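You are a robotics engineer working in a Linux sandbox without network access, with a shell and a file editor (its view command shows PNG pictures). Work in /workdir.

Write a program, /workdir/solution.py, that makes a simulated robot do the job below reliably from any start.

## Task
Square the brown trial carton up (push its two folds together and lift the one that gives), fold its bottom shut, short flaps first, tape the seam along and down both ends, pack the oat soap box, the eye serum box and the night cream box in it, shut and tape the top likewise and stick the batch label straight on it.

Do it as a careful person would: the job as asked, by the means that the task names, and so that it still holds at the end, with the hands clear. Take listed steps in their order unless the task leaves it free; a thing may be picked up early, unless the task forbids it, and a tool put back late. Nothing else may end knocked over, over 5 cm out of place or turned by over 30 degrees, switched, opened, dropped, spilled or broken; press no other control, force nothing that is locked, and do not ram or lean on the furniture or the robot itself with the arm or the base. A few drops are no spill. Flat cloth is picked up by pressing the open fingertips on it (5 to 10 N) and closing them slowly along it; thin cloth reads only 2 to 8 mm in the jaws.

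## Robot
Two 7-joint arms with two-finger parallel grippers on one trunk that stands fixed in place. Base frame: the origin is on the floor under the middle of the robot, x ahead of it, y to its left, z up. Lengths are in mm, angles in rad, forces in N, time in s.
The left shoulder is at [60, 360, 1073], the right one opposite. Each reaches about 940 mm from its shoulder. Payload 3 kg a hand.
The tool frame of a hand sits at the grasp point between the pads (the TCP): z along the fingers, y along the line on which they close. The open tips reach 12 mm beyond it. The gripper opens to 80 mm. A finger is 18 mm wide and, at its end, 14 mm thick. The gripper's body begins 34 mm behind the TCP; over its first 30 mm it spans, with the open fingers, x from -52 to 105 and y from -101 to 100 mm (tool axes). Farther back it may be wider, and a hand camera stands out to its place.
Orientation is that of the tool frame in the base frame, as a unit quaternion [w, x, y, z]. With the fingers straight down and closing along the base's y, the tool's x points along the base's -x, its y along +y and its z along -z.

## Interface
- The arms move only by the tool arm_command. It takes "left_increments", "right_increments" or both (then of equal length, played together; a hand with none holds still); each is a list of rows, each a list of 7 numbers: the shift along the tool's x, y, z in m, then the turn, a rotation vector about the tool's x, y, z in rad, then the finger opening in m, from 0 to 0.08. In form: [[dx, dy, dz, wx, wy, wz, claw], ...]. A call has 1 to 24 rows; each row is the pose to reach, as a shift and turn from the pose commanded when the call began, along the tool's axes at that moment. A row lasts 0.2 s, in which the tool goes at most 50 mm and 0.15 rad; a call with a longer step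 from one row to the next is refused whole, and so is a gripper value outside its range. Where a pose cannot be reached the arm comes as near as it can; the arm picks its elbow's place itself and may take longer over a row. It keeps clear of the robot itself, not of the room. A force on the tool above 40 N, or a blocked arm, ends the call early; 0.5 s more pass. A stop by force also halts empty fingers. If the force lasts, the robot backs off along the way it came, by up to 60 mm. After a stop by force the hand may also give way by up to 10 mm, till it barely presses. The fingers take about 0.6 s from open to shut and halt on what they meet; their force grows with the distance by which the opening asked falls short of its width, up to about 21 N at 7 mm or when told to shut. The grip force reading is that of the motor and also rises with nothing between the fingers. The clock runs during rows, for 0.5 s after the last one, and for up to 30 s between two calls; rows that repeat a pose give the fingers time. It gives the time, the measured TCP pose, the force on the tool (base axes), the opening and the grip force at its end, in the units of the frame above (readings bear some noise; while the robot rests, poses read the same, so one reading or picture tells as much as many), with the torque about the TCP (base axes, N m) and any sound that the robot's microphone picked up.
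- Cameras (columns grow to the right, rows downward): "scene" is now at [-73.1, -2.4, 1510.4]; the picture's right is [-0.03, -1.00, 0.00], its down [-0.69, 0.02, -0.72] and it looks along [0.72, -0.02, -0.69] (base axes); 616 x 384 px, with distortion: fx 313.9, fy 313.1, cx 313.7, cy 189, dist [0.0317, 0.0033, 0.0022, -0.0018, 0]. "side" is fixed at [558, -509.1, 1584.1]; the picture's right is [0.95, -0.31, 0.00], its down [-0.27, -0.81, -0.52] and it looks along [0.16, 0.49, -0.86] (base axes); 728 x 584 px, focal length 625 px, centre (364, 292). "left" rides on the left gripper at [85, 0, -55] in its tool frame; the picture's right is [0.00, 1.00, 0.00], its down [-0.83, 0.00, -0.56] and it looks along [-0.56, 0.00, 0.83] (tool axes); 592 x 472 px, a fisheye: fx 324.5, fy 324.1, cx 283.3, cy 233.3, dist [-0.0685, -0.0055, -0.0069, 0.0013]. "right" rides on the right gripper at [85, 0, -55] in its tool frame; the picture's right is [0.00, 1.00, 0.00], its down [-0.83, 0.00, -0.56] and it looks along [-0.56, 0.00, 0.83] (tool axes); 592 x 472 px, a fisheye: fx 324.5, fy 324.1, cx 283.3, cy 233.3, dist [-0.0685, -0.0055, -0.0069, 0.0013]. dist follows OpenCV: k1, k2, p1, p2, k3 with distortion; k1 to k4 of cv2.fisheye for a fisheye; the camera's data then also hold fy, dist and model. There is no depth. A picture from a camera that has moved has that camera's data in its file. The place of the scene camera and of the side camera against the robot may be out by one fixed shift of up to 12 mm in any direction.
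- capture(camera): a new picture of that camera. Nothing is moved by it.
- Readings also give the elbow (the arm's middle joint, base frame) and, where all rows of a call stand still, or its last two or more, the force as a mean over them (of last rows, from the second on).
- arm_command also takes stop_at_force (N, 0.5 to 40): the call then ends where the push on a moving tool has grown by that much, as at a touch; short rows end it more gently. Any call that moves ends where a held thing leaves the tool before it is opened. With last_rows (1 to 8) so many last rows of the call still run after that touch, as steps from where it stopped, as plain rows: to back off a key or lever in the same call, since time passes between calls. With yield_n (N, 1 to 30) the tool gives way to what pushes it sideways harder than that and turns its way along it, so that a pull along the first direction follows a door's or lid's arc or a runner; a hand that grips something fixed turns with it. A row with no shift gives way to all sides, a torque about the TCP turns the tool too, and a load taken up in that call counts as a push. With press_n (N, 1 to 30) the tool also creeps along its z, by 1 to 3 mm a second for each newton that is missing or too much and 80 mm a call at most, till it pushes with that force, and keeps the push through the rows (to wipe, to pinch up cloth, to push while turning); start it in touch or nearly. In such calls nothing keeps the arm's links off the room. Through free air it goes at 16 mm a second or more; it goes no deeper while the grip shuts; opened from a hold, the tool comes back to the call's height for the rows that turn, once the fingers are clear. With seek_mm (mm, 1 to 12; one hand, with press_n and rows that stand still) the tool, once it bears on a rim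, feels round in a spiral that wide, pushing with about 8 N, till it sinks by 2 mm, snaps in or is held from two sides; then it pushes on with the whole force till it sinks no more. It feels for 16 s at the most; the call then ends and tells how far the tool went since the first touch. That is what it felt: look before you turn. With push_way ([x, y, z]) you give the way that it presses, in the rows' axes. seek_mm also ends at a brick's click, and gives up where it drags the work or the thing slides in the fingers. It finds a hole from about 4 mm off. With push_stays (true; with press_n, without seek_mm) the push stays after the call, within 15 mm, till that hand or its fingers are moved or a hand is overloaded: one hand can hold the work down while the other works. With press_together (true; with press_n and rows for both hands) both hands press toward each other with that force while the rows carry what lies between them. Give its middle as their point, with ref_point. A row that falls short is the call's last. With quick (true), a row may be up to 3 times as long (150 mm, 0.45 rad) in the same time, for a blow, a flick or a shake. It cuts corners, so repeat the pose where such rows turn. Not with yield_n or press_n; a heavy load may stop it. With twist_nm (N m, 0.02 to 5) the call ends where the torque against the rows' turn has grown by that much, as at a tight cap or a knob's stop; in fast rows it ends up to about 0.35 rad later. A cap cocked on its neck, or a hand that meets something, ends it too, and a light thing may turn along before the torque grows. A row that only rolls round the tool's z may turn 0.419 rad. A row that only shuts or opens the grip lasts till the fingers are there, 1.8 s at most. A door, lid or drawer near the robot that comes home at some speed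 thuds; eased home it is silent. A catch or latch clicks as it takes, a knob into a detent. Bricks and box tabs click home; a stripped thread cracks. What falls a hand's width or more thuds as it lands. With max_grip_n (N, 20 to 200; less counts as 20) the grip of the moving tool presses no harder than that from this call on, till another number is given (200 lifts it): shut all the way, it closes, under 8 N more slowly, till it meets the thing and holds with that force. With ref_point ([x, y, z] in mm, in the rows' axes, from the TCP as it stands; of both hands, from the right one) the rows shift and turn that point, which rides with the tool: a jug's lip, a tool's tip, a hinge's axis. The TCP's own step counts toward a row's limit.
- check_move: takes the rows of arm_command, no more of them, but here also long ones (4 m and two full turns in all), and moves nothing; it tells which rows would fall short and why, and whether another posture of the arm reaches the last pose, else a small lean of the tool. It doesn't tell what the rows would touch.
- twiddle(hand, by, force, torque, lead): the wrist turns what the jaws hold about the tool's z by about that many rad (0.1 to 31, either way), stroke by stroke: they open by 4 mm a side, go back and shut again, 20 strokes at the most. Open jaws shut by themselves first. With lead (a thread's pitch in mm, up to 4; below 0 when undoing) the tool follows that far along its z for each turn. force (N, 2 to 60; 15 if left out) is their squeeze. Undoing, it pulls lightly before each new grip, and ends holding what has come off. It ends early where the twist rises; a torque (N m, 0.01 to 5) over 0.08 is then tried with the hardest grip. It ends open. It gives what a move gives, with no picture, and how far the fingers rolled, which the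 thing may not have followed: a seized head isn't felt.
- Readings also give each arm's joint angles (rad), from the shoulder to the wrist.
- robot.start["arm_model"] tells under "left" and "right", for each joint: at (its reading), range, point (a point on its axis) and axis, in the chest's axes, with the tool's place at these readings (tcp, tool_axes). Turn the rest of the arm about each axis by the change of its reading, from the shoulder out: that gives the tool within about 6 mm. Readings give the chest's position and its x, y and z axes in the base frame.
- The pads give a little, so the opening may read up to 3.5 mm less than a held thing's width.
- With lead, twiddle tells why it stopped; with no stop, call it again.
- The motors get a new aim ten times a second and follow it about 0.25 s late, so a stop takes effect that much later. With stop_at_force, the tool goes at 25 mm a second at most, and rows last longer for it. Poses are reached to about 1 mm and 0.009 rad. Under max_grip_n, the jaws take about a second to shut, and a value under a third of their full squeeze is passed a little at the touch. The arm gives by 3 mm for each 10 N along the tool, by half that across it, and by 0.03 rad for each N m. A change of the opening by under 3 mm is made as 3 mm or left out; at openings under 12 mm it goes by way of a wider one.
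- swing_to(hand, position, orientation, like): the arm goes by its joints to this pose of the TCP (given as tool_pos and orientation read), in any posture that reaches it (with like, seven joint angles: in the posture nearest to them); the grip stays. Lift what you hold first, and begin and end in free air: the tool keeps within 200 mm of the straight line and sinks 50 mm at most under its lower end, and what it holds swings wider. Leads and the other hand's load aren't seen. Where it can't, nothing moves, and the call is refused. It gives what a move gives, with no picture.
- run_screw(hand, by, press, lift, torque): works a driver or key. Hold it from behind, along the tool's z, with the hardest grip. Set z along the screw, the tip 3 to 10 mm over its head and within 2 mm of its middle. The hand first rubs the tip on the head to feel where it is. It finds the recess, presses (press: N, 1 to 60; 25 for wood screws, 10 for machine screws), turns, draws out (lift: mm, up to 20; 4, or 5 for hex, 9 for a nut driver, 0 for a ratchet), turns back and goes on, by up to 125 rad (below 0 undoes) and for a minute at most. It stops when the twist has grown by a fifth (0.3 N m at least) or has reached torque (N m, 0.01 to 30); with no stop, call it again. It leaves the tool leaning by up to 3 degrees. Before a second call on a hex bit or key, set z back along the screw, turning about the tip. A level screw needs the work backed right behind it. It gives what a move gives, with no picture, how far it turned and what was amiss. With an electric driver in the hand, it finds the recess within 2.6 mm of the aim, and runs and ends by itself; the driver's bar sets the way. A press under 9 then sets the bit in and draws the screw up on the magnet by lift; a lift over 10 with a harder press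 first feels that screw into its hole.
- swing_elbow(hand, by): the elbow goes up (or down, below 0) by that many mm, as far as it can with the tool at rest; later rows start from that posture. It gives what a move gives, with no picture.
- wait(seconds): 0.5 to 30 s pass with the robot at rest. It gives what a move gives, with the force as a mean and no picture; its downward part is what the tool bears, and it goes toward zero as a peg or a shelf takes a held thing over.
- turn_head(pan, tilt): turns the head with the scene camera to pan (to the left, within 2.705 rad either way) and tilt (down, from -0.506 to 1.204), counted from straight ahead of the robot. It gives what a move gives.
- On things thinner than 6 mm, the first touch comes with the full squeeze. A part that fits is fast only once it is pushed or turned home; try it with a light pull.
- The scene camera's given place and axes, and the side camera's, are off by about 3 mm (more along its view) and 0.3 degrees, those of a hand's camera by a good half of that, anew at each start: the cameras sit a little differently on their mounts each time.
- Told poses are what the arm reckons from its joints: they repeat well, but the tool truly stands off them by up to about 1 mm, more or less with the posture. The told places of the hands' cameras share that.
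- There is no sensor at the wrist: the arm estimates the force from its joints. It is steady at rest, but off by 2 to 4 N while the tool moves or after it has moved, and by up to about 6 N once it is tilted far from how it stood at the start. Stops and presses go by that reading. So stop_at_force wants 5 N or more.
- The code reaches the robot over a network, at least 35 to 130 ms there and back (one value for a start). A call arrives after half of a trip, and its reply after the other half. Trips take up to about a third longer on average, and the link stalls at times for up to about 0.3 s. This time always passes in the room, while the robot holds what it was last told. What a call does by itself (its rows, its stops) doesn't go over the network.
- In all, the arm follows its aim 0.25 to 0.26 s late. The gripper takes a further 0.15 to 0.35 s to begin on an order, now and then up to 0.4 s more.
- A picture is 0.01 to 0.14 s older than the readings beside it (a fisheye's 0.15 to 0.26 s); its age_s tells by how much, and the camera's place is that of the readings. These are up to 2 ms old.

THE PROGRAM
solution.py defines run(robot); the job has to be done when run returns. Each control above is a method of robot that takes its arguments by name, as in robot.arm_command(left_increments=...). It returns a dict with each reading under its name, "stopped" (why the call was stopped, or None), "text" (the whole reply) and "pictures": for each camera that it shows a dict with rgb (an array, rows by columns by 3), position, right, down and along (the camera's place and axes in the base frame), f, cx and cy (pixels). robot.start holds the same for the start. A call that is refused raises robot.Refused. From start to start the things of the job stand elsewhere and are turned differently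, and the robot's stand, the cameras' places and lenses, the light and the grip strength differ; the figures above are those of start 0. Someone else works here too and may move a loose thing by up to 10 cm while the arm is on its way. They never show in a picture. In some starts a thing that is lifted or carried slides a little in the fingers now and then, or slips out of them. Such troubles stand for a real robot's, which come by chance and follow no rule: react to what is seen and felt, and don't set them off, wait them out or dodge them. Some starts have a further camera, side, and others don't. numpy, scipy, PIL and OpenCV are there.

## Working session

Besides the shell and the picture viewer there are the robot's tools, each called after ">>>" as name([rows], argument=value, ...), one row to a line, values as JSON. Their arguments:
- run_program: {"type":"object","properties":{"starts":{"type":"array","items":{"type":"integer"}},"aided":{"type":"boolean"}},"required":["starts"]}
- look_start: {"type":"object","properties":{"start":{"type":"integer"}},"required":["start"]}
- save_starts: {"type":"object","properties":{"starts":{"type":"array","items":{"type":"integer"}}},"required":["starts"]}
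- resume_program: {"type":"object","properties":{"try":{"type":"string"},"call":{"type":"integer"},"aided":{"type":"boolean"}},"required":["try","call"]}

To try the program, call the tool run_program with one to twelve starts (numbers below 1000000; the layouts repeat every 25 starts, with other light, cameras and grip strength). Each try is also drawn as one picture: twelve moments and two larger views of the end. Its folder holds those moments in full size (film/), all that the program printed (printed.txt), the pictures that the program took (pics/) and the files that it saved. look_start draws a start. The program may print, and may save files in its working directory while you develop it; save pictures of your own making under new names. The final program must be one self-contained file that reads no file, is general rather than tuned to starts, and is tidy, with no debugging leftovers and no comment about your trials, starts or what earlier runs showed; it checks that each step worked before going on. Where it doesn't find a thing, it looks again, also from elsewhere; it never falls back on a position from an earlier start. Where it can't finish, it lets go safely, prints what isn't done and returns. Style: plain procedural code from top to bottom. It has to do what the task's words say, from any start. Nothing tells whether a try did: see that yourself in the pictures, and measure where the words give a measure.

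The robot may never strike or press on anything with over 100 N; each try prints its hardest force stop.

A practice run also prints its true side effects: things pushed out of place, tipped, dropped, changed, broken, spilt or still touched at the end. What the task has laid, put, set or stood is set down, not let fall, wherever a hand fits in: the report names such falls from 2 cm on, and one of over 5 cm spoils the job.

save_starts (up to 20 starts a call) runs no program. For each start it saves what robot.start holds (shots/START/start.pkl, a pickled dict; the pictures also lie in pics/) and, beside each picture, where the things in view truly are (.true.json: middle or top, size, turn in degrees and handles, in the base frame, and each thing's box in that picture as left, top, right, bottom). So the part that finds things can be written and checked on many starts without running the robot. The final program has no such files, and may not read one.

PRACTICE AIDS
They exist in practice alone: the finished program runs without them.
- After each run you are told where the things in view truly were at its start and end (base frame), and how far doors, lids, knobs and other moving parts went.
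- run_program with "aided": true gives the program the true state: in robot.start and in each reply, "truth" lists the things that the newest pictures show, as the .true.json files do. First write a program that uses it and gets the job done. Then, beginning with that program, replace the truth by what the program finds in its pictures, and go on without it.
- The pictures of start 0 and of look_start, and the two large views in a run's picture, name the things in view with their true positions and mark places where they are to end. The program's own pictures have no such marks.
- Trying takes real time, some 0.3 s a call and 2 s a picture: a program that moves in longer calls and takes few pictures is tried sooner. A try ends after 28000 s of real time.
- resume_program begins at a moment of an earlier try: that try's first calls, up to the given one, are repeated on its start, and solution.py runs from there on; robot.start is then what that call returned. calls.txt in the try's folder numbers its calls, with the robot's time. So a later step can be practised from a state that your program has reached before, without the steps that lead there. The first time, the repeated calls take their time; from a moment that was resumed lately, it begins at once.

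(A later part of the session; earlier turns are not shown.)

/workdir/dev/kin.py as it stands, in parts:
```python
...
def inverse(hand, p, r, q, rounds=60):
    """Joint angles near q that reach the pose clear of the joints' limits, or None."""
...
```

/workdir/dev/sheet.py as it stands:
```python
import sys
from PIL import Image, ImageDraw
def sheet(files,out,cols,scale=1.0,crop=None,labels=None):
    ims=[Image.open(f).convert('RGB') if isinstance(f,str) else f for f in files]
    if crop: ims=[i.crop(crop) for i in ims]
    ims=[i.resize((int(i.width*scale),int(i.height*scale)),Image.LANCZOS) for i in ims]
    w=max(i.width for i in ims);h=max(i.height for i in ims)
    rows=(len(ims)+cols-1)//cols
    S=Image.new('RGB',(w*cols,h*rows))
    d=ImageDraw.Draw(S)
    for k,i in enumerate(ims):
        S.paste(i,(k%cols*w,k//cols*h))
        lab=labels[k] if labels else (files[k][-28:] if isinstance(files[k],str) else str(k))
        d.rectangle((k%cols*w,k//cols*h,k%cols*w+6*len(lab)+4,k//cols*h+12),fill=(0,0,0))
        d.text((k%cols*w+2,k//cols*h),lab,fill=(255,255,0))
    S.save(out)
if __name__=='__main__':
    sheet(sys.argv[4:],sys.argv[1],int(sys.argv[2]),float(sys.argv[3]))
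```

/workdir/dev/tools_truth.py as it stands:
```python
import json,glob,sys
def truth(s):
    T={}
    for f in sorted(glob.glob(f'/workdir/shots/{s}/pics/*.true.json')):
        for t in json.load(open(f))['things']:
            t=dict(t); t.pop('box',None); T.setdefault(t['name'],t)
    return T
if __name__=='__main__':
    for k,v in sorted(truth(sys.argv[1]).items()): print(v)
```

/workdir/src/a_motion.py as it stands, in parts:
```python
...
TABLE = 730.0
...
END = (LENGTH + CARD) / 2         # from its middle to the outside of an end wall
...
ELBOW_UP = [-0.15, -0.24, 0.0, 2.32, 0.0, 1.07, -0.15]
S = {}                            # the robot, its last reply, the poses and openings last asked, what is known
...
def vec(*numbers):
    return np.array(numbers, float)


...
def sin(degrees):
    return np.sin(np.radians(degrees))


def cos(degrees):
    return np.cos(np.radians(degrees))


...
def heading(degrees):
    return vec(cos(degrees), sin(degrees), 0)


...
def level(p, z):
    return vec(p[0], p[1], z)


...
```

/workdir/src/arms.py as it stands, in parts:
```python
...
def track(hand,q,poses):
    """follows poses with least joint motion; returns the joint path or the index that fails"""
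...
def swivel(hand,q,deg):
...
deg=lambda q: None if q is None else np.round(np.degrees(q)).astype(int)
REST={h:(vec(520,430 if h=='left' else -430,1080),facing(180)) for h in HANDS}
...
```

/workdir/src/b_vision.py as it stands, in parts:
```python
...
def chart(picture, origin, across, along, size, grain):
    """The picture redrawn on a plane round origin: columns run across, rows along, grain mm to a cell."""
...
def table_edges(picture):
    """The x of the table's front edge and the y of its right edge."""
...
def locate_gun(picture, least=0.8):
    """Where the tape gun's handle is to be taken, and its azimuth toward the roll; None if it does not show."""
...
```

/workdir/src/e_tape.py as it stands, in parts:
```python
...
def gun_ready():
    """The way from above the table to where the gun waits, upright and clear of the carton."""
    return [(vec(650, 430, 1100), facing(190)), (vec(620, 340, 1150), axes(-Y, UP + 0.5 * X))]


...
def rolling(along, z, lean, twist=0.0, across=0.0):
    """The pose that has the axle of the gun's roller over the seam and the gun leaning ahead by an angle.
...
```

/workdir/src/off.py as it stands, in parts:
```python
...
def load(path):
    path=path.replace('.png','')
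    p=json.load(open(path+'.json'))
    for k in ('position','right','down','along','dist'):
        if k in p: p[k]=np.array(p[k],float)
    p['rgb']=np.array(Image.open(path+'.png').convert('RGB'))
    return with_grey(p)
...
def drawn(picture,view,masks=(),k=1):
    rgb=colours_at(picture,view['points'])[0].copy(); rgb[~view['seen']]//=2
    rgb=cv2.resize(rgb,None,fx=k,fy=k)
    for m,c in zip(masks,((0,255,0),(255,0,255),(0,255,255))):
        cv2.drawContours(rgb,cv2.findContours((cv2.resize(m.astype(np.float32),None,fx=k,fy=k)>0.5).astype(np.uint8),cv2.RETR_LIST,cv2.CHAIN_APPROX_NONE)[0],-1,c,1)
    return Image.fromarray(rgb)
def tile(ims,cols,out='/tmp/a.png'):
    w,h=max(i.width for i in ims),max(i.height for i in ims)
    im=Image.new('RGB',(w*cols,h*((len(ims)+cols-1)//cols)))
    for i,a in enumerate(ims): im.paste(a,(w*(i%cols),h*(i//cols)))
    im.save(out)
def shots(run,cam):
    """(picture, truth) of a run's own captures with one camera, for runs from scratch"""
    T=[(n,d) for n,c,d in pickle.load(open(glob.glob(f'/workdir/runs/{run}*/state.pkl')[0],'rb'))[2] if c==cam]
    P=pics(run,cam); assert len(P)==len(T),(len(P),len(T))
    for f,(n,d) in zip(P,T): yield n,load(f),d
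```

View /workdir/start0/pics/000_side.png

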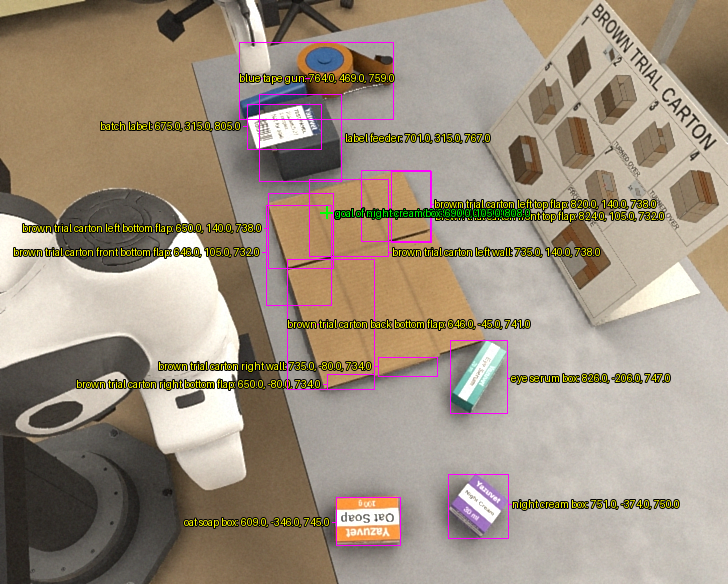

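```bash
cd /workdir; ls runs/063_start0/film runs/063_start0/pics runs/056_start20/pics | head -80; ./lg 056 | cut -c1-200 | tail -50
```

```text
runs/056_start20/pics:
390_right.json
390_right.png
393_right.json
393_right.png
406_right.json
406_right.png

runs/063_start0/film:
00_500s.png
01_500s.png
02_500s.png
03_500s.png
04_500s.png
05_500s.png
06_507s.png
07_507s.png
08_507s.png
09_507s.png
10_521s.png
11_521s.png

runs/063_start0/pics:
285_side.json
285_side.png
286_scene.json
286_scene.png
290_scene.json
290_scene.png
> take_box @332 t=745
    box night cream box (array([ 610.9, -301.6]), 0, 52.0) true ([608.0, -303.0, 750.0], -90.0, 0)
> stow @339 t=759
    [over] @341 r [669.1  32.9 809.1] e[0.6 0.3 0.1] F[-0.4  1.7 -2.1] g50.1
    [set] @342 r [668.9  32.5 778.8] e[ 0.4 -0.1 -0.2] F[ 1.4  0.  -1.1] g50.1
> take_box @344 t=772
    box oat soap box (array([ 697.1, -302.1]), 180, 52.0) true ([694.0, -304.0, 745.0], -180.0, 0)
> stow @351 t=786
    [over] @354 r [640.   73.8 797.5] e[0.4 1.6 2.5] F[ 0.2 -0.6  7. ] g50.6
    [set] @355 r [639.7  72.9 781.9] e[0.1 0.7 0. ] F[ 0.  -0.6  2.9] g50.8
DEV EXC 355                 ~^^^^^^^^^
  File "solution.py", line 1204, in stow
    need(measured("right")[0][2] < p[2] + 14, f"the {name} does not go down into the carton")
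    ~~~~^^^^^^^^^^^^^^^^^^^^^^^^^^^^^^^^^^^^^^^^^^^^^^^^^^^^^^^^^^^^^^^^^^^^^^^^^^^^^^^^^^^^^
  File "solution.py", line 157, in need
    raise RuntimeError(trouble)
RuntimeError: the oat soap box does not go down into the carton

END @355 t=800.2 real=70
```

View /workdir/runs/063_start0/film.png

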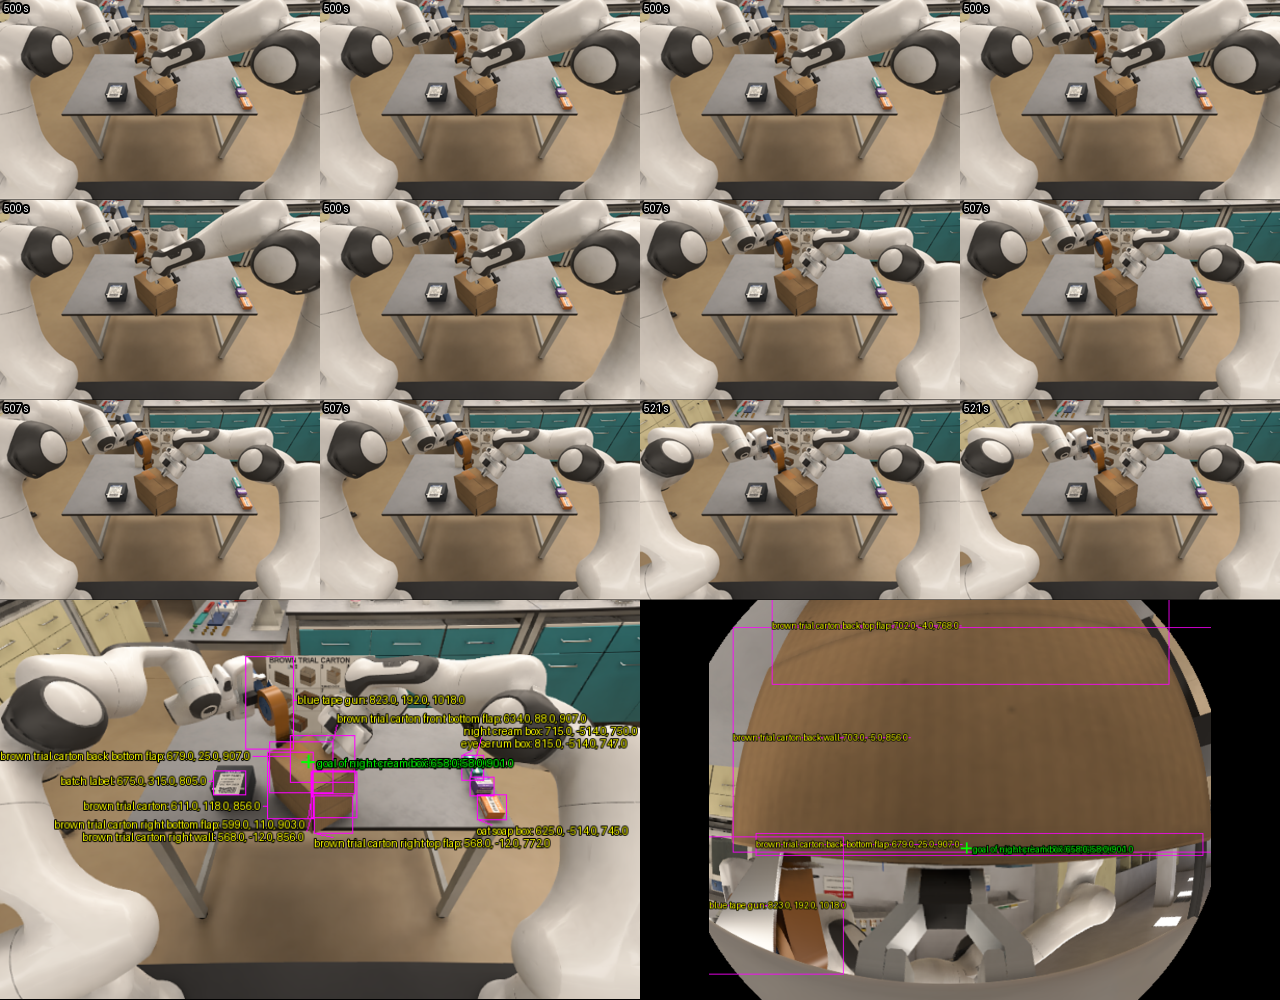

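```bash
cd /workdir; cat > /tmp/g.py <<'E'
exec(open('/workdir/src/off.py').read())
S['edge']=-565;S['front']=550
ims=[]
for n,p,d in shots('058_start0','left'):
    g=locate_gun(p)
    if g is not None:
        print(n,g,p['position'])
        v=chart(p,level(g[0],TABLE+45)+50*heading(g[1]),-heading(g[1]),heading(g[1]+90),(190,110),0.4)
        im=drawn(p,v); dr=ImageDraw.Draw(im)
        for x in range(-230,140,10):
            c=(x+50+190)/0.4; dr.line([(c,0),(c,16 if x%50==0 else 6)],fill=(255,0,0))
            if x%50==0: dr.text((c,16),str(x),fill=(255,0,0))
        for y in range(-100,101,10):
            c=(y+110)/0.4; dr.line([(0,c),(16 if y%50==0 else 6,c)],fill=(255,0,0))
            if y%50==0: dr.text((18,c),str(y),fill=(255,0,0))
        ims.append(im)
tile(ims[:2],1)
E
python3 /tmp/g.py
```

```text
61 (array([717., 443., 730.]), np.float64(11.22991646213192)) [ 615.9   80.4 1115.2]
201 (array([717.7, 443.6, 730. ]), np.float64(10.881542881926391)) [ 592.8  301.7 1035.3]
207 (array([718. , 443.7, 730. ]), np.float64(10.769063088222874)) [ 632.6  427.8 1035.3]
216 (array([708.8, 492.9, 730. ]), np.float64(11.53114328777589)) [ 624.7  490.9 1035.4]
```

View /tmp/a.png

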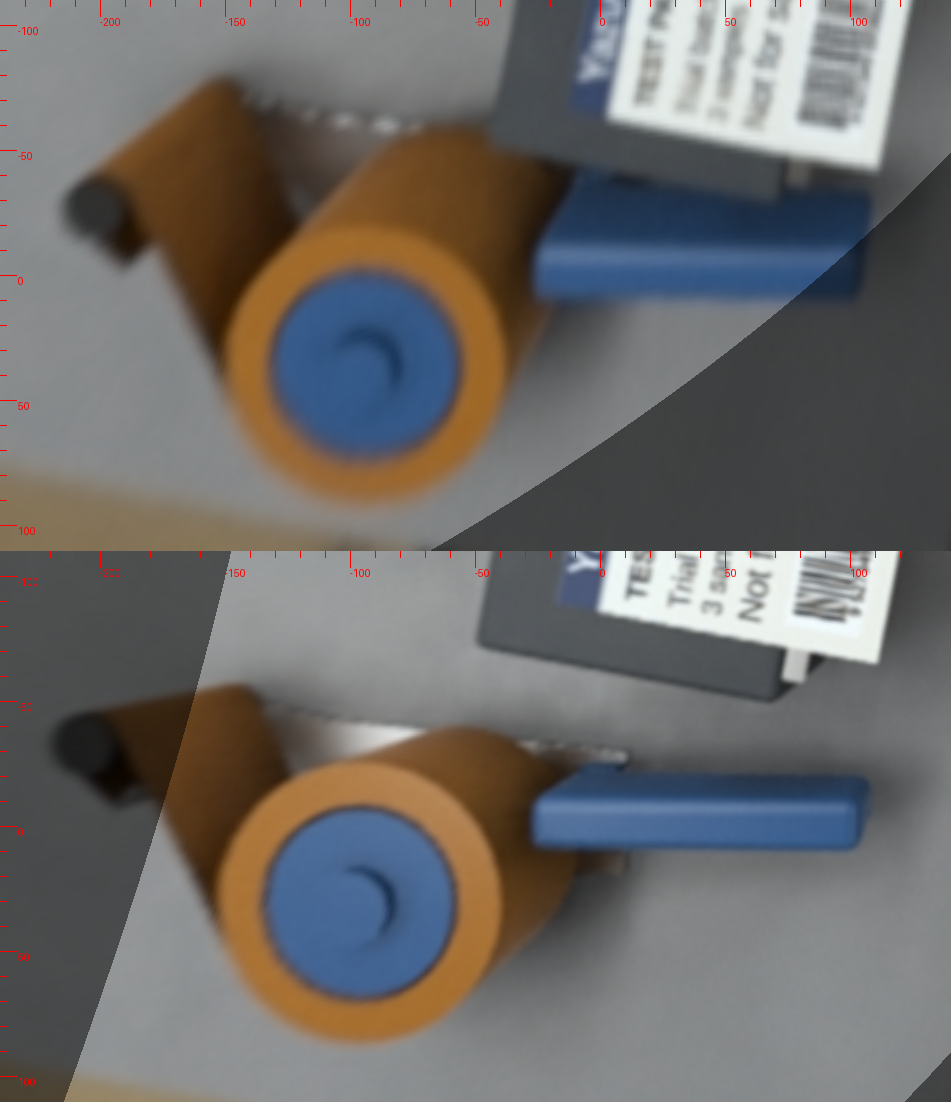

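```bash
cd /workdir; sed -i 's/tile(ims\[:2\],1)/tile(ims[2:4],1)/' /tmp/g.py; python3 /tmp/g.py; ls runs/059*/pics runs/060*/pics runs/061*/pics runs/062*/pics | head -80
```

```text
61 (array([717., 443., 730.]), np.float64(11.22991646213192)) [ 615.9   80.4 1115.2]
201 (array([717.7, 443.6, 730. ]), np.float64(10.881542881926391)) [ 592.8  301.7 1035.3]
207 (array([718. , 443.7, 730. ]), np.float64(10.769063088222874)) [ 632.6  427.8 1035.3]
216 (array([708.8, 492.9, 730. ]), np.float64(11.53114328777589)) [ 624.7  490.9 1035.4]
runs/059_start0/pics:
284_side.json
284_side.png
296_scene.json
296_scene.png
299_scene.json
299_scene.png
302_scene.json
302_scene.png
305_scene.json
305_scene.png
308_scene.json
308_scene.png
311_scene.json
311_scene.png
314_scene.json
314_scene.png
317_scene.json
317_scene.png
320_scene.json
320_scene.png
323_scene.json
323_scene.png
326_scene.json
326_scene.png
329_scene.json
329_scene.png

runs/060_start0/pics:
285_side.json
285_side.png

runs/061_start0/pics:
285_side.json
285_side.png

runs/062_start0/pics:
285_side.json
285_side.png
292_scene.json
292_scene.png
296_scene.json
296_scene.png
300_scene.json
300_scene.png
304_scene.json
304_scene.png
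308_scene.json
308_scene.png
312_scene.json
312_scene.png
316_scene.json
316_scene.png
320_scene.json
320_scene.png
324_scene.json
324_scene.png
328_scene.json
328_scene.png
330_scene.json
330_scene.png
```

View /tmp/a.png

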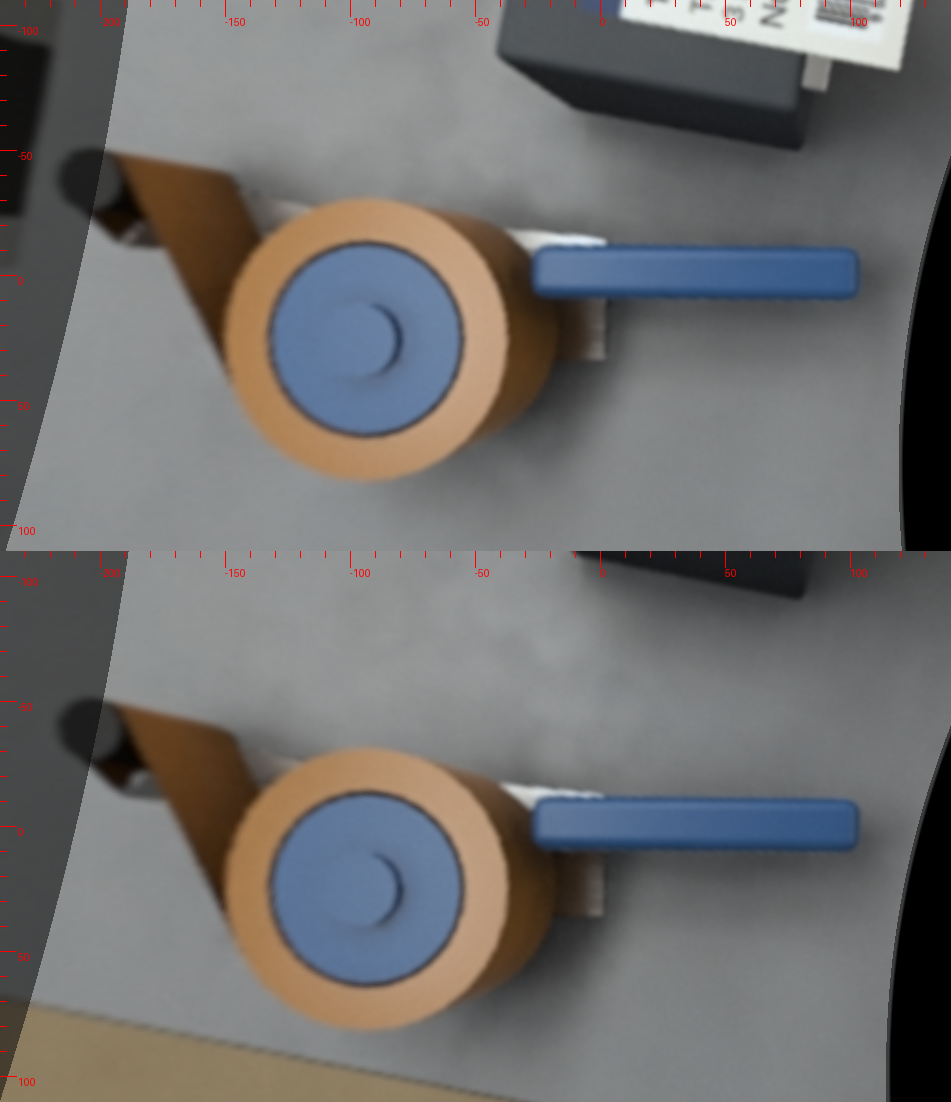

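```bash
cd /workdir; cat dev/kin.py; ./lg 058_start0 | grep -n "roller\|\*\*\|>" | tail -32 | cut -c1-150; ./lg 062 | grep "roller\|gun in" | cut -c1-130; tail -12 runs/063_start0/joints.txt | cut -c1-110; tail -5 runs/062_start0/joints.txt | cut -c1-110
```

```text
def forward(hand, q):
    """Tool pose, joint points and joint axes of an arm at the joint angles q."""
    model = S["model"][hand]
    r, t = np.eye(3), S["chest"].copy()
    points, ways = [], []
    for at, point, way, angle in zip(model["at"], model["point"], model["axis"], q):
        points.append(r @ point + t)
        ways.append(r @ unit(way))
        k = ways[-1]
        cross = np.array([[0, -k[2], k[1]], [k[2], 0, -k[0]], [-k[1], k[0], 0]])
        turn = np.eye(3) + np.sin(angle - at) * cross + (1 - np.cos(angle - at)) * cross @ cross
        r, t = turn @ r, turn @ (t - points[-1]) + points[-1]
    return r @ model["tcp"] + t, r @ np.array(model["tool_axes"]).T, np.array(points), np.array(ways)


def inverse(hand, p, r, q, rounds=60):
    """Joint angles near q that reach the pose clear of the joints' limits, or None."""
    low, high = np.array(S["model"][hand]["range"]).T + vec(0.08, -0.08)[:, None]
    low[3] = 0.62
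    q = np.array(q, float)
    for k in range(rounds):
        here, turned, points, ways = forward(hand, q)
        miss = np.r_[(p - here) / 300, Rotation.from_matrix(r @ turned.T).as_rotvec()]
        if np.abs(miss).max() < 2e-3:
            return q
        jac = np.vstack([np.cross(ways, here - points).T / 300, ways.T])
        change = jac.T @ np.linalg.solve(jac @ jac.T + 1e-3 * np.eye(6), miss)
        stuck = ((q <= low) & (change < 0)) | ((q >= high) & (change > 0))
        if stuck.any():
            jac[:, stuck] = 0
            change = jac.T @ np.linalg.solve(jac @ jac.T + 1e-3 * np.eye(6), miss)
        q = np.clip(q + change / max(1.0, np.abs(change).max() / 0.3), low, high)
    return None


def joints(hand):
    return np.array(S["last"][hand + "_joint angles"], float)
7:> take_box @14 t=18
9:    park night cream box [ 748.8 -376.5  761. ] lean [  0.   0. -57.] -> [ 711. -513.  730.]
11:> take_box @27 t=38
13:    park oat soap box [ 604.5 -346.8  751. ] lean [  0.   0. -57.] -> [ 621. -513.  730.]
15:> take_box @40 t=59
17:    park eye serum box [ 823.9 -208.7  755. ] lean [  0.   0. -57.] -> [ 811. -513.  730.]
20:> fetch_carton @55 t=87
27:> pop_open @77 t=130
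55:> bend_square @101 t=172
71:> tumble @127 t=234
84:> slide_by_flap @145 t=272
103:> take_gun @195 t=413
114:> tack_flaps @226 t=468
117:    roller @231 [ 22.    0.7 929.3] aim [ 22.1   0.  929.1] F [ 1.3  2.2 -1.3] g22.0 R [-0.3  0.1 13.8] []
118:    roller @232 [ 21.3   0.5 920.7] aim [ 22.1   0.  919.1] F [2.4 1.8 0.5] g22.0 R [ 0.2 -0.  13.1] []
119:    roller @233 [ 21.3   0.3 920.6] aim [ 24.1   0.  916.1] F [3.5 1.8 4.8] g21.9 R [ 0.2 -0.  13.1] ['rip']
120:    roller @234 [ 99.6   0.8 918.2] aim [102.1  -0.  914.4] F [0.7 2.1 3.3] g22.0 R [ 0.7 -0.1 12.9] ['rip', 'rip']
121:    roller @235 [113.7   0.6 894.9] aim [111.1  -0.  897. ] F [ 5.6  1.2 -2.3] g23.0 R [-1.2  0.1 13.1] []
122:    roller @236 [113.7   0.1 865.3] aim [111.1  -0.  867. ] F [ 4.5  1.8 -1.1] g23.0 R [-0.4 -0.2 12.9] []
124:   ** 238 heard: snap
125:    roller @238 [113.7   0.1 865.6] aim [112.4   0.  865.3] F [ 5.5  1.9 -2.1] g23.2 R [-1.2  0.1 12.7] ['snap']
126:    roller @239 [140.3   0.4 970.4] aim [140.4  -0.  970.3] F [ 3.8  2.5 -1.6] g23.2 R [-0.   0.6 12.6] []
128:> tape_seam @241 t=500
131:    roller @245 [-148.4    0.6  959.2] aim [-148.   -0.  959.] F [ 3.6  1.9 -3.6] g22.0 R [-2.4 -0.3 11.5] []
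132:    roller @246 [-138.6    0.   861. ] aim [-138.    0.  861.] F [ 1.6  0.8 -1.2] g22.0 R [-3.  -0.7 11.7] []
133:    roller @247 [-122.     0.4  860.6] aim [-117.   -0.  861.] F [-1.9  1.3 -2. ] g22.2 R [-1.6 -0.9 11.5] []
134:    roller @248 [-118.6    0.7  860.6] aim [-113.   -0.  861.] F [-2.1  2.5 -1.2] g22.4 R [-1.5 -0.9 11.5] []
135:    roller @249 [-113.9    0.5  859.9] aim [-109.   -0.  861.] F [-2.   2.  -2.6] g23.0 R [-0.8 -0.7 11.2] []
136:    roller @250 [-110.9    0.2  860.4] aim [-105.   -0.  861.] F [-2.6  0.8 -3.4] g23.4 R [-1.2 -1.  11.5] []
137:    roller @251 [-106.9   -0.1  860.6] aim [-101.   -0.  861.] F [-1.8  0.4 -2.4] g23.8 R [-1.1 -0.9 11.5] []
141:    near = -END + 4 * set_roller([(-END - 4 + 4 * k, top - 48, 0) for k in range(5)])
143:  File "solution.py", line 1233, in set_roller
    roller @244 [-148.4   -0.2  959.1] aim [-148.   -0.  959.] F [ 2.8  3.  -4.1] g22.0 R [-5.8 -0.6 17.9] []
    roller @245 [-138.     0.3  854.2] aim [-138.    0.  854.] F [ 1.8  2.4 -1.1] g22.0 R [-5.6 -0.5 17.7] []
    roller @246 [-127.6    0.6  853.9] aim [-124.   -0.  854.] F [-1.   2.1 -2.1] g22.0 R [-5.3 -0.6 17.8] []
    roller @247 [-158.8    0.7  934.8] aim [-158.7    0.   934. ] F [ 1.8  0.5 -4.3] g22.0 R [-4.9 -0.9 17.4] []
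    roller @249 [-128.2    0.3  853.3] aim [-124.   -0.  854.] F [-1.1  3.1 -3.1] g22.0 R [-5.1 -0.8 17.6] []
    roller @250 [-127.4    0.3  894.1] aim [-124.   -0.  894.] F [-0.   2.6 -4. ] g22.0 R [-4.8 -0.8 17.7] []
    roller @251 [-157.3    0.8  934.1] aim [-158.7    0.   934. ] F [ 2.2  2.  -4.1] g22.0 R [-4.6 -0.8 17.3] []
    roller @253 [-138.2   -0.2  854.4] aim [-138.    0.  854.] F [ 1.9  2.2 -1.8] g22.0 R [-4.7 -0.9 17.5] []
    roller @254 [-124.2    0.4  853.6] aim [-119.    0.  854.] F [-1.   1.2 -2.9] g22.2 R [-4.3 -0.7 17.9] []
    roller @255 [-158.6    0.6  934.9] aim [-158.7    0.   934. ] F [ 2.4  2.1 -3.5] g22.0 R [-5.  -0.7 18.3] []
    roller @257 [-124.6   -0.5  853.4] aim [-119.    0.  854.] F [-2.5  2.3 -3.7] g22.0 R [-4.2 -1.1 17.4] []
    roller @258 [-124.2   -0.1  893.3] aim [-119.    0.  894.] F [-0.9  1.2 -2.3] g22.2 R [-3.8 -1.  17.5] []
    roller @259 [-158.3   -0.   934.3] aim [-158.7    0.   934. ] F [ 3.1  2.4 -2.8] g22.0 R [-3.9 -1.  17.2] []
    roller @261 [-138.1    0.3  853.7] aim [-138.    0.  854.] F [ 0.3  1.8 -0.8] g22.0 R [-3.8 -1.  17.4] []
    roller @262 [-116.8   -0.1  853.5] aim [-110.    0.  854.] F [-1.   2.3 -2.1] g22.6 R [-3.5 -0.7 17.5] []
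    roller @263 [-158.1    0.6  935.5] aim [-158.7    0.   934. ] F [ 0.4  2.5 -3.7] g22.0 R [-3.6 -1.  17.3] []
    roller @265 [-115.9    0.9  853.9] aim [-110.    0.  854.] F [-2.1  1.7 -2.4] g22.8 R [-3.7 -0.9 18.2] []
    roller @266 [-115.3    1.   893.3] aim [-110.    0.  894.] F [-1.1  2.3 -3.2] g22.8 R [-3.5 -0.8 18.1] []
    roller @267 [-157.9    0.2  934.7] aim [-158.7    0.   934. ] F [ 2.   1.7 -2.3] g22.0 R [-3.7 -0.8 18.1] []
    roller @269 [-137.9    0.6  854.7] aim [-138.    0.  854.] F [ 3.3  2.5 -1.4] g22.0 R [-3.3 -0.7 17.9] []
    roller @270 [-104.7    0.   854.4] aim [-100.   -0.  854.] F [-1.5  2.3 -1.4] g23.9 R [-2.9 -1.1 17.8] []
    roller @271 [-157.9    0.   934.2] aim [-158.7    0.   934. ] F [ 4.4  1.6 -3.5] g22.0 R [-3.1 -1.1 17.8] []
    roller @273 [-105.8   -0.1  853.4] aim [-100.   -0.  854.] F [-2.2  2.  -2.5] g23.8 R [-3.2 -1.2 18.2] []
    roller @274 [-105.     0.6  893.3] aim [-100.   -0.  894.] F [-3.3  2.2 -3.8] g23.8 R [-2.6 -1.2 17.8] []
    roller @275 [-157.2   -0.6  934.4] aim [-158.7    0.   934. ] F [ 1.5  2.  -4.3] g22.0 R [-2.7 -1.2 17.6] []
    roller @277 [-137.5    0.3  854.2] aim [-138.    0.  854.] F [ 4.1  2.4 -1.9] g22.0 R [-3.6 -1.  18.6] []
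    roller @278 [-91.2  -0.4 853.6] aim [-85.  -0. 854.] F [-3.5  2.1 -3.9] g25.1 R [-2.5 -1.2 17.6] []
    roller @279 [-157.7   -0.3  934.7] aim [-158.7    0.   934. ] F [ 2.8  1.5 -3.7] g22.0 R [-2.5 -1.2 17.6] []
    roller @281 [-91.8   0.6 853. ] aim [-85.  -0. 854.] F [-2.4  3.  -1. ] g25.1 R [-2.2 -1.  17.9] []
    roller @282 [-91.3   0.8 893.6] aim [-85.  -0. 894.] F [-1.5  1.7 -5.2] g25.1 R [-2.  -1.1 17.7] ['rip']
    roller @283 [-157.9   -0.6  934.3] aim [-158.7    0.   934. ] F [ 1.3  1.4 -2.6] g22.0 R [-3.2 -1.  18.6] []
    roller @285 [-157.6    0.   990.1] aim [-158.7    0.   989. ] F [ 2.   2.2 -2.6] g22.0 R [-2.5 -1.2 17.9] ['snap']
244 arm_command [ 845.6  186.1 1144.9] [  0  30   7  88 112  51  89] [ 289  351 1306] | [697.    6.1 923. ] [ 
245 arm_command [ 803.1  152.9 1127.1] [  0  25  10  99 118  50  91] [ 265  345 1327] | [697.1   6.1 922.9] [ 
247 arm_command [ 803.9  152.4 1086.1] [  0  28  10  99 120  52  87] [ 279  346 1314] | [697.1   6.1 922.9] [ 
248 arm_command [ 805.1  153.8 1074.2] [ -1  29  10  99 120  52  87] [ 284  347 1310] | [697.1   6.1 922.9] [ 
249 arm_command [ 845.2  185.5 1067. ] [ -2  36   9  90 115  53  95] [ 311  356 1282] | [697.1   6.1 922.9] [ 
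250 arm_command [ 875.5  209.3 1033.7] [ -3  44   8  81 112  55 102] [ 337  365 1245] | [697.2   6.1 922.9] [ 
251 arm_command [ 875.7  210.6 1034.3] [ -4  44   8  81 112  55 105] [ 337  366 1245] | [697.2   6.1 922.9] [ 
252 arm_command [ 876.2  210.6 1034.1] [ -4  44   9  81 112  54 109] [ 338  366 1245] | [697.2   6.1 922.9] [ 
253 arm_command [ 876.1  211.1 1034.4] [ -4  44   9  81 111  54 113] [ 337  367 1245] | [697.2   6.1 922.9] [ 
254 arm_command [ 876.3  211.6 1034.6] [ -5  44  10  81 112  54 117] [ 337  368 1245] | [697.2   6.1 922.9] [ 
255 arm_command [ 875.6  209.4 1034.4] [-22  49  36  81  98  43 118] [ 341  421 1228] | [697.4   5.8 922.9] [ 
256 arm_command [ 876.   210.4 1034.6] [-28  53  46  80  91  37 119] [ 342  443 1216] | [697.4   5.8 922.9] [ 
279 arm_command [ 539.7  -54.8 1128.9] [ 18  -1  21 130 159  41  24] [ 118  311 1391] | [698.    6.5 923. ] [ 
281 arm_command [ 574.2  -27.5 1045.3] [ 15   9  18 131 155  52  15] [ 178  302 1372] | [698.1   6.5 923. ] [ 
282 arm_command [ 574.6  -27.6 1085.8] [ 16   5  18 130 154  47  18] [ 155  307 1381] | [698.1   6.5 923. ] [ 
283 arm_command [ 540.   -55.3 1128.5] [ 18  -1  20 130 160  41  24] [ 119  310 1390] | [698.1   6.5 923. ] [ 
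285 arm_command [ 539.5  -54.7 1184.3] [ 19  -6  21 127 156  34  30] [  95  318 1395] | [698.1   6.5 923. ] [ 
```

```bash
cd /workdir; cat > /tmp/s.py <<'E'
exec(open('/workdir/src/arms.py').read())
q0=inverse('left',*REST['left'],ELBOW_UP)
for top in (909,835.5):
  for x0 in (655,697):
    S['carton']=vec(x0,55,730),36.
    q=track('left',q0,[*gun_ready(),rolling(25,top+50,45)])[-1]
    print(top,x0,'mid',deg(q),round(swivel('left',q,None)))
    for name,pose in (('near0',rolling(-END-14,top-48,0)),('near-20',rolling(-END-14,top-48,-20)),('near-35',rolling(-END-14,top-48,-35)),('far',rolling(END+13,top-48,62,12)),('far75',rolling(END+13,top-48,75,6))):
        out=[]
        for sw in range(-20,121,20):
            a=swivel('left',q,sw)
            b=track('left',a,[rolling(0,top+50,20),pose])[-1]
            if b is not None:
                c=swivel('left',b,sw)
                out.append(f"{sw}:{round(swivel('left',c,None))}{deg(c)[[0,1,2,4,5,6]]}")
        print('  ',name,' '.join(out).replace('   ',' ').replace('  ',' '))
E
time python3 /tmp/s.py
```

```text
909 655 mid [  0  22  13 103 119  50  88] 5
   near0 -20:-8[ 92 10 -55 159 55 20] 0:1[ 31 6 6 159 52 13] 20:19[-35 20 73 157 45 -4] 40:40[-43 40 82 158 38 -23] 60:59[-45 59 85 162 32 -45]
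   near-20 
   near-35 
   far 
   far75 
909 697 mid [  1  29  12  93 116  49  92] 6
   near0 -20:-20[ 96 22 -63 159 58 32] 0:1[ 32 11 3 155 51 16] 20:20[-25 22 62 153 43 0] 40:40[-38 41 77 154 35 -19] 60:60[-41 60 83 158 28 -42]
   near-20 
   near-35 
   far 
   far75 
835.5 655 mid [  0  29  12 104 122  54  81] 6
   near0 -20:-5[ 56 16 -19 161 63 14] 0:1[ 35 15 2 160 61 9] 20:19[-16 25 52 156 55 -6] 40:40[-34 43 69 153 46 -24] 60:60[-40 63 76 154 38 -42] 80:79[-44 82 80 158 30 -64]
   near-20 -20:35[-23 39 64 160 55 -45] 0:35[-23 39 64 160 55 -45] 20:35[-23 39 64 160 55 -45] 40:41[-27 45 67 160 54 -51] 60:60[-34 63 73 158 47 -68] 80:80[-39 83 77 158 40 -88]
   near-35 -20:46[-22 52 64 161 59 -73] 0:46[-22 52 64 161 59 -73] 20:46[-22 52 64 161 59 -73] 40:46[-22 52 64 161 59 -73] 60:60[-28 65 69 158 54 -85] 80:79[ -35 84 73 156 47 -103]
   far -20:22[-13 64 25 100 51 114] 0:19[-11 63 21 103 53 115] 20:20[-12 63 22 101 52 115] 40:40[-23 70 43 84 42 114] 60:51[-28 74 53 75 36 115] 80:47[-26 73 49 78 38 115]
   far75 
835.5 697 mid [  1  35  11  94 119  52  85] 7
   near0 -20:-14[ 70 23 -36 161 64 23] 0:0[ 32 19 1 156 59 12] 20:20[-12 28 46 152 52 -3] 40:40[-30 45 66 150 43 -20] 60:60[-38 63 75 150 34 -38]
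   near-20 -20:20[ -6 29 46 160 56 -30] 0:20[ -6 29 46 160 56 -30] 20:21[ -6 29 46 160 56 -30] 40:40[-24 45 64 156 50 -47] 60:60[-33 64 72 155 42 -65]
   near-35 -20:32[-11 40 53 161 58 -58] 0:32[-11 40 53 161 58 -58] 20:32[-11 40 53 161 58 -58] 40:39[-17 47 59 159 56 -65] 60:60[-28 66 68 156 49 -82]
   far 
   far75 
real	0m38.753s
user	0m38.299s
sys	0m0.153s
```

```bash
cd /workdir; for r in 04[5-9] 05[0-5]; do for d in runs/${r}*; do if grep -q "roller" $d/log.txt 2>/dev/null; then echo == $d; grep "roller @" $d/log.txt | sed 's/R \[[^]]*\]//' | cut -c12-130 | head -30; fi; done; done | tail -75
```

```text
@223 [111.6   1.  919.1] aim [112.1   0.  917.5] F [ 1.6 -2.7 -0.9] g21.9  []
@224 [118.1   2.3 914.2] aim [118.1   0.  913.5] F [ 2.4 -2.3 -1.7] g21.9  []
@225 [123.    2.3 909.9] aim [121.1  -0.  905.5] F [ 7.4 -2.5  1.8] g21.9  []
@226 [121.1   1.  895.4] aim [117.1   0.  898.5] F [ 4.7 -1.4 -4.3] g22.3  ['rip']
@227 [118.1   1.9 887.8] aim [114.1   0.  891.5] F [ 4.5 -1.9 -4.3] g22.5  ['rip']
@228 [117.7   1.3 863.1] aim [114.1   0.  866.5] F [ 4.1 -2.5 -4.5] g22.5  ['rip']
@230 [115.5   0.4 864.1] aim [114.1   0.  865.6] F [ 2.9 -2.5 -5.5] g22.8  []
@231 [117.1   0.  864.1] aim [114.2  -0.  865.2] F [ 4.7 -1.5 -5.8] g22.8  ['snap']
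@232 [117.4   0.2 863.8] aim [114.4  -0.  864.8] F [ 5.4 -2.6 -4.7] g22.8  []
@233 [139.8   0.6 970. ] aim [140.4   0.  969.8] F [ 0.5 -2.9 -6.9] g22.8  []
@242 [-145.1    0.7  869. ] aim [-144.7    0.   868.8] F [ 0.8 -1.2 -4.7] g22.8  []
@243 [-123.8    0.6  869. ] aim [-116.7    0.   868.8] F [-4.6 -1.5 -5. ] g22.3  []
@245 [-120.2    0.7  900.6] aim [-116.7    0.   900.8] F [-2.6 -2.8 -5.3] g22.3  []
@246 [-118.5    0.6  911. ] aim [-117.7    0.   910.8] F [-0.8 -1.4 -4.1] g22.3  []
@247 [-114.9    1.1  916. ] aim [-114.7    0.   915.8] F [-0.3 -1.8 -4.3] g22.1  []
@248 [-109.8    0.4  919. ] aim [-104.7    0.   916.8] F [-3.7 -1.2 -1.3] g22.3  ['rip']
@249 [-76.9  -0.2 920.6] aim [-74.7   0.  915.8] F [-0.5 -2.4  4.5] g22.3  ['rip']
@252 [102.5   0.2 915.1] aim [102.1   0.  916.1] F [ 0.5 -1.5 -1. ] g22.3  ['rip', 'rip', 'rip', 'rip', 'rip', 'rip', '
@253 [112.3   0.2 917.5] aim [112.1   0.  917.5] F [-0.3 -1.  -1.3] g22.3  []
@254 [120.1   0.7 914.6] aim [118.1   0.  913.5] F [ 5.8 -2.1  2.1] g22.1  []
@255 [122.7   0.3 911.9] aim [121.1   0.  905.5] F [ 6.9 -1.3  7.2] g22.3  []
@256 [123.8   0.8 909.3] aim [117.1   0.  898.5] F [16.4 -2.7 14.4] g22.3  []
@257 [124.8   1.5 905.7] aim [114.1   0.  891.5] F [23.9 -2.3 20.4] g22.8  []
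== runs/052_start20
@242 [-137.9   -0.6  863.6] aim [-138.     0.   863.5] F [ 1.3 -1.1 -5.2] g22.1  []
@243 [-125.5   -1.1  862.7] aim [-121.     0.   863.5] F [-2.1 -2.1 -4.2] g22.1  []
@244 [-121.    -0.7  862.9] aim [-115.     0.   863.5] F [-3.7 -1.5 -3.1] g22.3  ['rip']
@245 [-117.7   -0.6  862.8] aim [-111.    -0.   863.5] F [-4.5 -2.1 -4. ] g22.3  []
@247 [-117.5   -0.2  876.5] aim [-111.    -0.   878.5] F [-4.7 -0.9 -6.1] g22.3  ['rip']
@248 [-117.3   -0.4  891.9] aim [-111.    -0.   893.5] F [-4.3 -1.6 -5.8] g22.3  ['rip']
@249 [-117.5   -0.1  899.1] aim [-111.    -0.   900.5] F [-3.7 -2.  -7. ] g22.3  []
@250 [-116.9   -0.2  910.4] aim [-116.     0.   910.5] F [-0.6 -1.9 -3.7] g22.3  []
@251 [-113.3   -0.1  916.8] aim [-113.     0.   916.5] F [-0.8 -1.  -3.7] g22.3  []
@252 [-110.4   -1.   917.6] aim [-103.     0.   917.5] F [-4.9 -1.9 -2.4] g22.3  ['rip']
@253 [-82.6  -2.1 919.4] aim [-73.   -0.  916.5] F [-5.3 -2.   2.8] g25.3  []
@257 [102.7   0.5 916.4] aim [102.1   0.  916.1] F [-0.4 -0.8 -2.6] g22.8  ['rip', 'rip', 'rip', 'rip', 'rip', 'rip']
@258 [114.8   0.6 917.3] aim [114.2  -0.  917.8] F [ 0.3 -1.7 -1.8] g22.3  ['rip']
@259 [123.8   0.3 916.9] aim [123.2   0.  915.8] F [ 2.1 -2.9 -1.2] g22.3  []
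@260 [124.4   0.3 912.9] aim [126.2   0.  907.8] F [ 3.4 -3.1  5.1] g22.8  []
@261 [120.5   0.2 905.2] aim [123.2   0.  899.8] F [ 2.2 -2.6  4. ] g23.7  []
@262 [113.    0.4 899.2] aim [115.2  -0.  893.8] F [ 2.6 -2.2  2.7] g24.4  ['rip']
@263 [109.1   0.5 893.4] aim [112.2  -0.  887.8] F [ 2.5 -2.   4.4] g25.1  []
@264 [108.4   0.1 860.1] aim [112.2  -0.  851.8] F [ 0.  -2.   5.5] g29.7  ['rip']
@265 [105.1  -1.  860.4] aim [112.1  -0.  850.6] F [ 2.9 -3.6  6.8] g31.3  ['rip']
@266 [102.5  -1.  861.6] aim [112.2   0.  850.2] F [ 2.4 -1.4  8.7] g32.0  ['rip']
@267 [100.8  -1.5 864.6] aim [112.4   0.  849.8] F [ 4.1 -0.9 12.5] g32.2  []
@268 [141.1   0.1 969.7] aim [140.4   0.  969.8] F [ 0.9 -1.6 -5.2] g23.0  ['rip', 'rip']
== runs/053_start20
@220 [ 21.6   1.4 928.5] aim [ 22.1  -0.  928.6] F [-0.1 -0.9 -4.1] g22.1  []
@221 [ 20.8   0.9 920.8] aim [ 22.1  -0.  918.6] F [ 0.2 -1.1 -1.8] g22.1  ['rip']
@222 [ 20.9   1.  920.5] aim [ 24.1  -0.  915.6] F [-0.  -0.9  1.9] g22.1  []
@223 [ 21.6   0.  919.2] aim [ 26.1   0.  912.6] F [ 1.3 -1.8  4.5] g22.1  []
@224 [ 22.8  -0.5 917. ] aim [ 28.1   0.  909.6] F [ 0.8 -1.8  5.3] g22.3  []
@225 [ 24.7  -0.2 914.7] aim [ 30.1  -0.  906.6] F [ 0.6 -1.4  5.2] g22.3  []
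@226 [ 26.5   0.1 911.9] aim [ 32.1   0.  903.6] F [-0.2 -2.2  5.8] g22.8  ['rip']
== runs/054_start20
@220 [ 22.5   0.8 928. ] aim [ 22.1  -0.  928.6] F [ 0.3 -1.2 -4. ] g22.1  []
@221 [ 20.7   1.  920.8] aim [ 22.1  -0.  918.6] F [-0.1 -1.3 -1.7] g22.1  []
@222 [ 20.9   1.2 920.5] aim [ 24.1  -0.  915.6] F [-0.2 -1.   1.9] g22.1  ['rip']
@223 [ 97.9   0.6 918.5] aim [102.1  -0.  913.9] F [-1.2 -1.2 -0.1] g22.1  ['rip', 'rip']
@224 [115.7   1.  894.3] aim [111.1   0.  896.5] F [ 4.1 -2.2 -5.6] g22.8  ['rip']
@225 [115.    1.  864.2] aim [111.1   0.  866.5] F [ 4.9 -0.9 -4.3] g23.0  ['rip']
@227 [114.9   0.  863.4] aim [112.4   0.  864.8] F [ 3.4 -1.3 -5.9] g23.0  ['snap']
@228 [139.6   1.  969.9] aim [140.4   0.  969.8] F [ 0.2 -1.5 -5.6] g23.0  []
@234 [-147.8   -0.3  959.2] aim [-148.     0.   958.5] F [-0.1 -0.8 -4.3] g22.1  []
@235 [-137.6    0.3  861.2] aim [-138.     0.   860.5] F [ 0.2 -3.3 -4.6] g22.1  []
@236 [-124.    -0.3  860.5] aim [-117.    -0.   860.5] F [-3.9 -3.1 -5.2] g22.1  ['rip']
@237 [-120.6    0.1  897.5] aim [-113.     0.   898.5] F [-3.1 -1.4 -7.2] g22.3  ['rip']
@238 [-98.6  -0.2 925.6] aim [-99.1   0.  925.1] F [ 0.8 -1.6 -4.1] g22.1  []
@240 [ -6.2   0.3 917.1] aim [ -2.9  -0.  913.3] F [ 0.3 -2.2  0.9] g22.3  ['rip', 'rip', 'rip', 'rip']
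@242 [100.    1.1 916.3] aim [102.1  -0.  913.9] F [ 1.  -1.8  1.2] g22.3  ['rip', 'rip', 'rip']
@243 [116.    0.4 894.1] aim [111.1   0.  896.5] F [ 5.7 -1.8 -4.2] g23.0  ['rip']
@244 [115.4   0.3 856.9] aim [111.1   0.  859.5] F [ 6.1 -2.6 -4.2] g23.0  ['rip']
@246 [118.2   0.2 859.5] aim [112.4   0.  857.8] F [ 7.8 -1.2 -0.4] g23.0  ['snap']
@247 [140.1  -0.2 970.1] aim [140.4   0.  969.8] F [ 0.7 -3.1 -6.6] g23.0  []
```

```bash
cd /workdir; ls -t dev /tmp/*.py | head -30; ls shots | sort -n | tr '\n' ' '; grep -l -i "card" /tmp/*.py dev/*.py | head; cat $(ls -t $(grep -l -i "card" /tmp/*.py) | head -1)
```

```text
/tmp/s.py
/tmp/g.py
/tmp/t.py
/tmp/code.py
/tmp/t4.py
/tmp/t7.py
/tmp/t5.py
/tmp/t6.py
/tmp/t3.py
/tmp/t2.py
/tmp/t1.py

dev:
e12.py
e11.py
e8.py
mk.sh
devlib.py
base.py
e10.py
e9.py
e7.py
e6.py
e5.py
e4.py
e2.py
e3.py
e1.py
cam.py
offline.py
0 1 2 3 4 5 6 7 8 9 10 11 12 13 14 15 16 17 18 19 20 21 22 23 24 25 26 27 28 29 /tmp/t.py
exec(open('/workdir/src/arms.py').read())
print(np.round(np.degrees(S['model']['left']['range'])).tolist())
ROLLER[0]=-181.5; GUN[:,0]+=10
q0=np.radians([-19,15,-2,110,78,107,80]); qr0=np.radians([20,-1,14,104,-10,64,-105])
for yaw,wy in ((36,55),(44,55),(44,30),(52,30),(52,0),(60,0)):
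  for front in (550,600):
    for hinge in (BOTTOM_UP,UPRIGHT):
        top=hinge+1.5
        S['carton']=vec(655 if front==550 else 697,wy,TABLE),yaw
        path=[rolling(40,top+110,45,across=120),rolling(25,top+8,45),rolling(END+13,top-45,62,12),rolling(END+30,top+60,35),rolling(0,top+60,10),rolling(-END-35,top+50,5),rolling(-END-25,top-48,5),rolling(-END-15,top-48,3,-14),rolling(-END-15,top+10,5),rolling(0,top+8,42),rolling(END+13,top-45,62,12)]
        Q=track('left',q0,path)
        if Q[-1] is None: print(yaw,wy,front,hinge,'fails at',len(Q)-1); continue
        p,r=rolling(END+13,top-45,62); pts=np.vstack([p+GUN@r.T,hand_points(rolling(END+13,top-45,62,12),22)])
        card=(905+(front-550)*0.8+0.27*(pts[:,2]-TABLE)-pts[:,0]).min()
        feeder=[(vec(front+151,315,TABLE),0,(144,118,78))]
        fe=min(room(pts,feeder),min(room(c[None],feeder)-rad for n,c,rad in spheres('left',Q[-1])))
        qr=go('right',qr0,at_the_side(top),top+70)
        gaps=None if qr is None else min(min(g[0],g[1][0],g[2][0],g[3][0]) for g in [full_gap(q,qr,22,0) for q in Q[4:]])
        print(yaw,wy,front,hinge,'j5',deg(Q[6])[4],'j7',deg(Q[2])[6],deg(Q[-1])[6],'j4',deg(Q[-1])[3],'card',round(card),'feeder',round(fe),'gap',gaps)
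```

```bash
cd /workdir; cat > /tmp/c.py <<'E'
exec(open('/workdir/src/off.py').read())
ims=[]
for n in range(25):
    f=glob.glob(f'/workdir/shots/{n}/pics/*scene.png')[0]
    p=load(f); fr,ed=table_edges(p)
    v=chart(p,vec(900,200,TABLE),-Y,-X,(420,330),3.3)
    im=drawn(p,v); d=ImageDraw.Draw(im)
    px=lambda x,y:((200+420-y)/3.3,(900+330-x)/3.3)
    for x in (900,1000,1100): d.line([px(x,620),px(x,560)],fill=(255,0,0))
    x0=np.clip(fr+100,655,697)
    d.line([px(x0,55),px(x0+390*cos(36),55+390*sin(36))],fill=(255,0,255))
    d.text((2,2),f"{n} f{fr:.0f} e{ed:.0f}",fill=(255,255,0))
    ims.append(im)
tile(ims,5)
E
python3 /tmp/c.py
```

```text
(no output)
```

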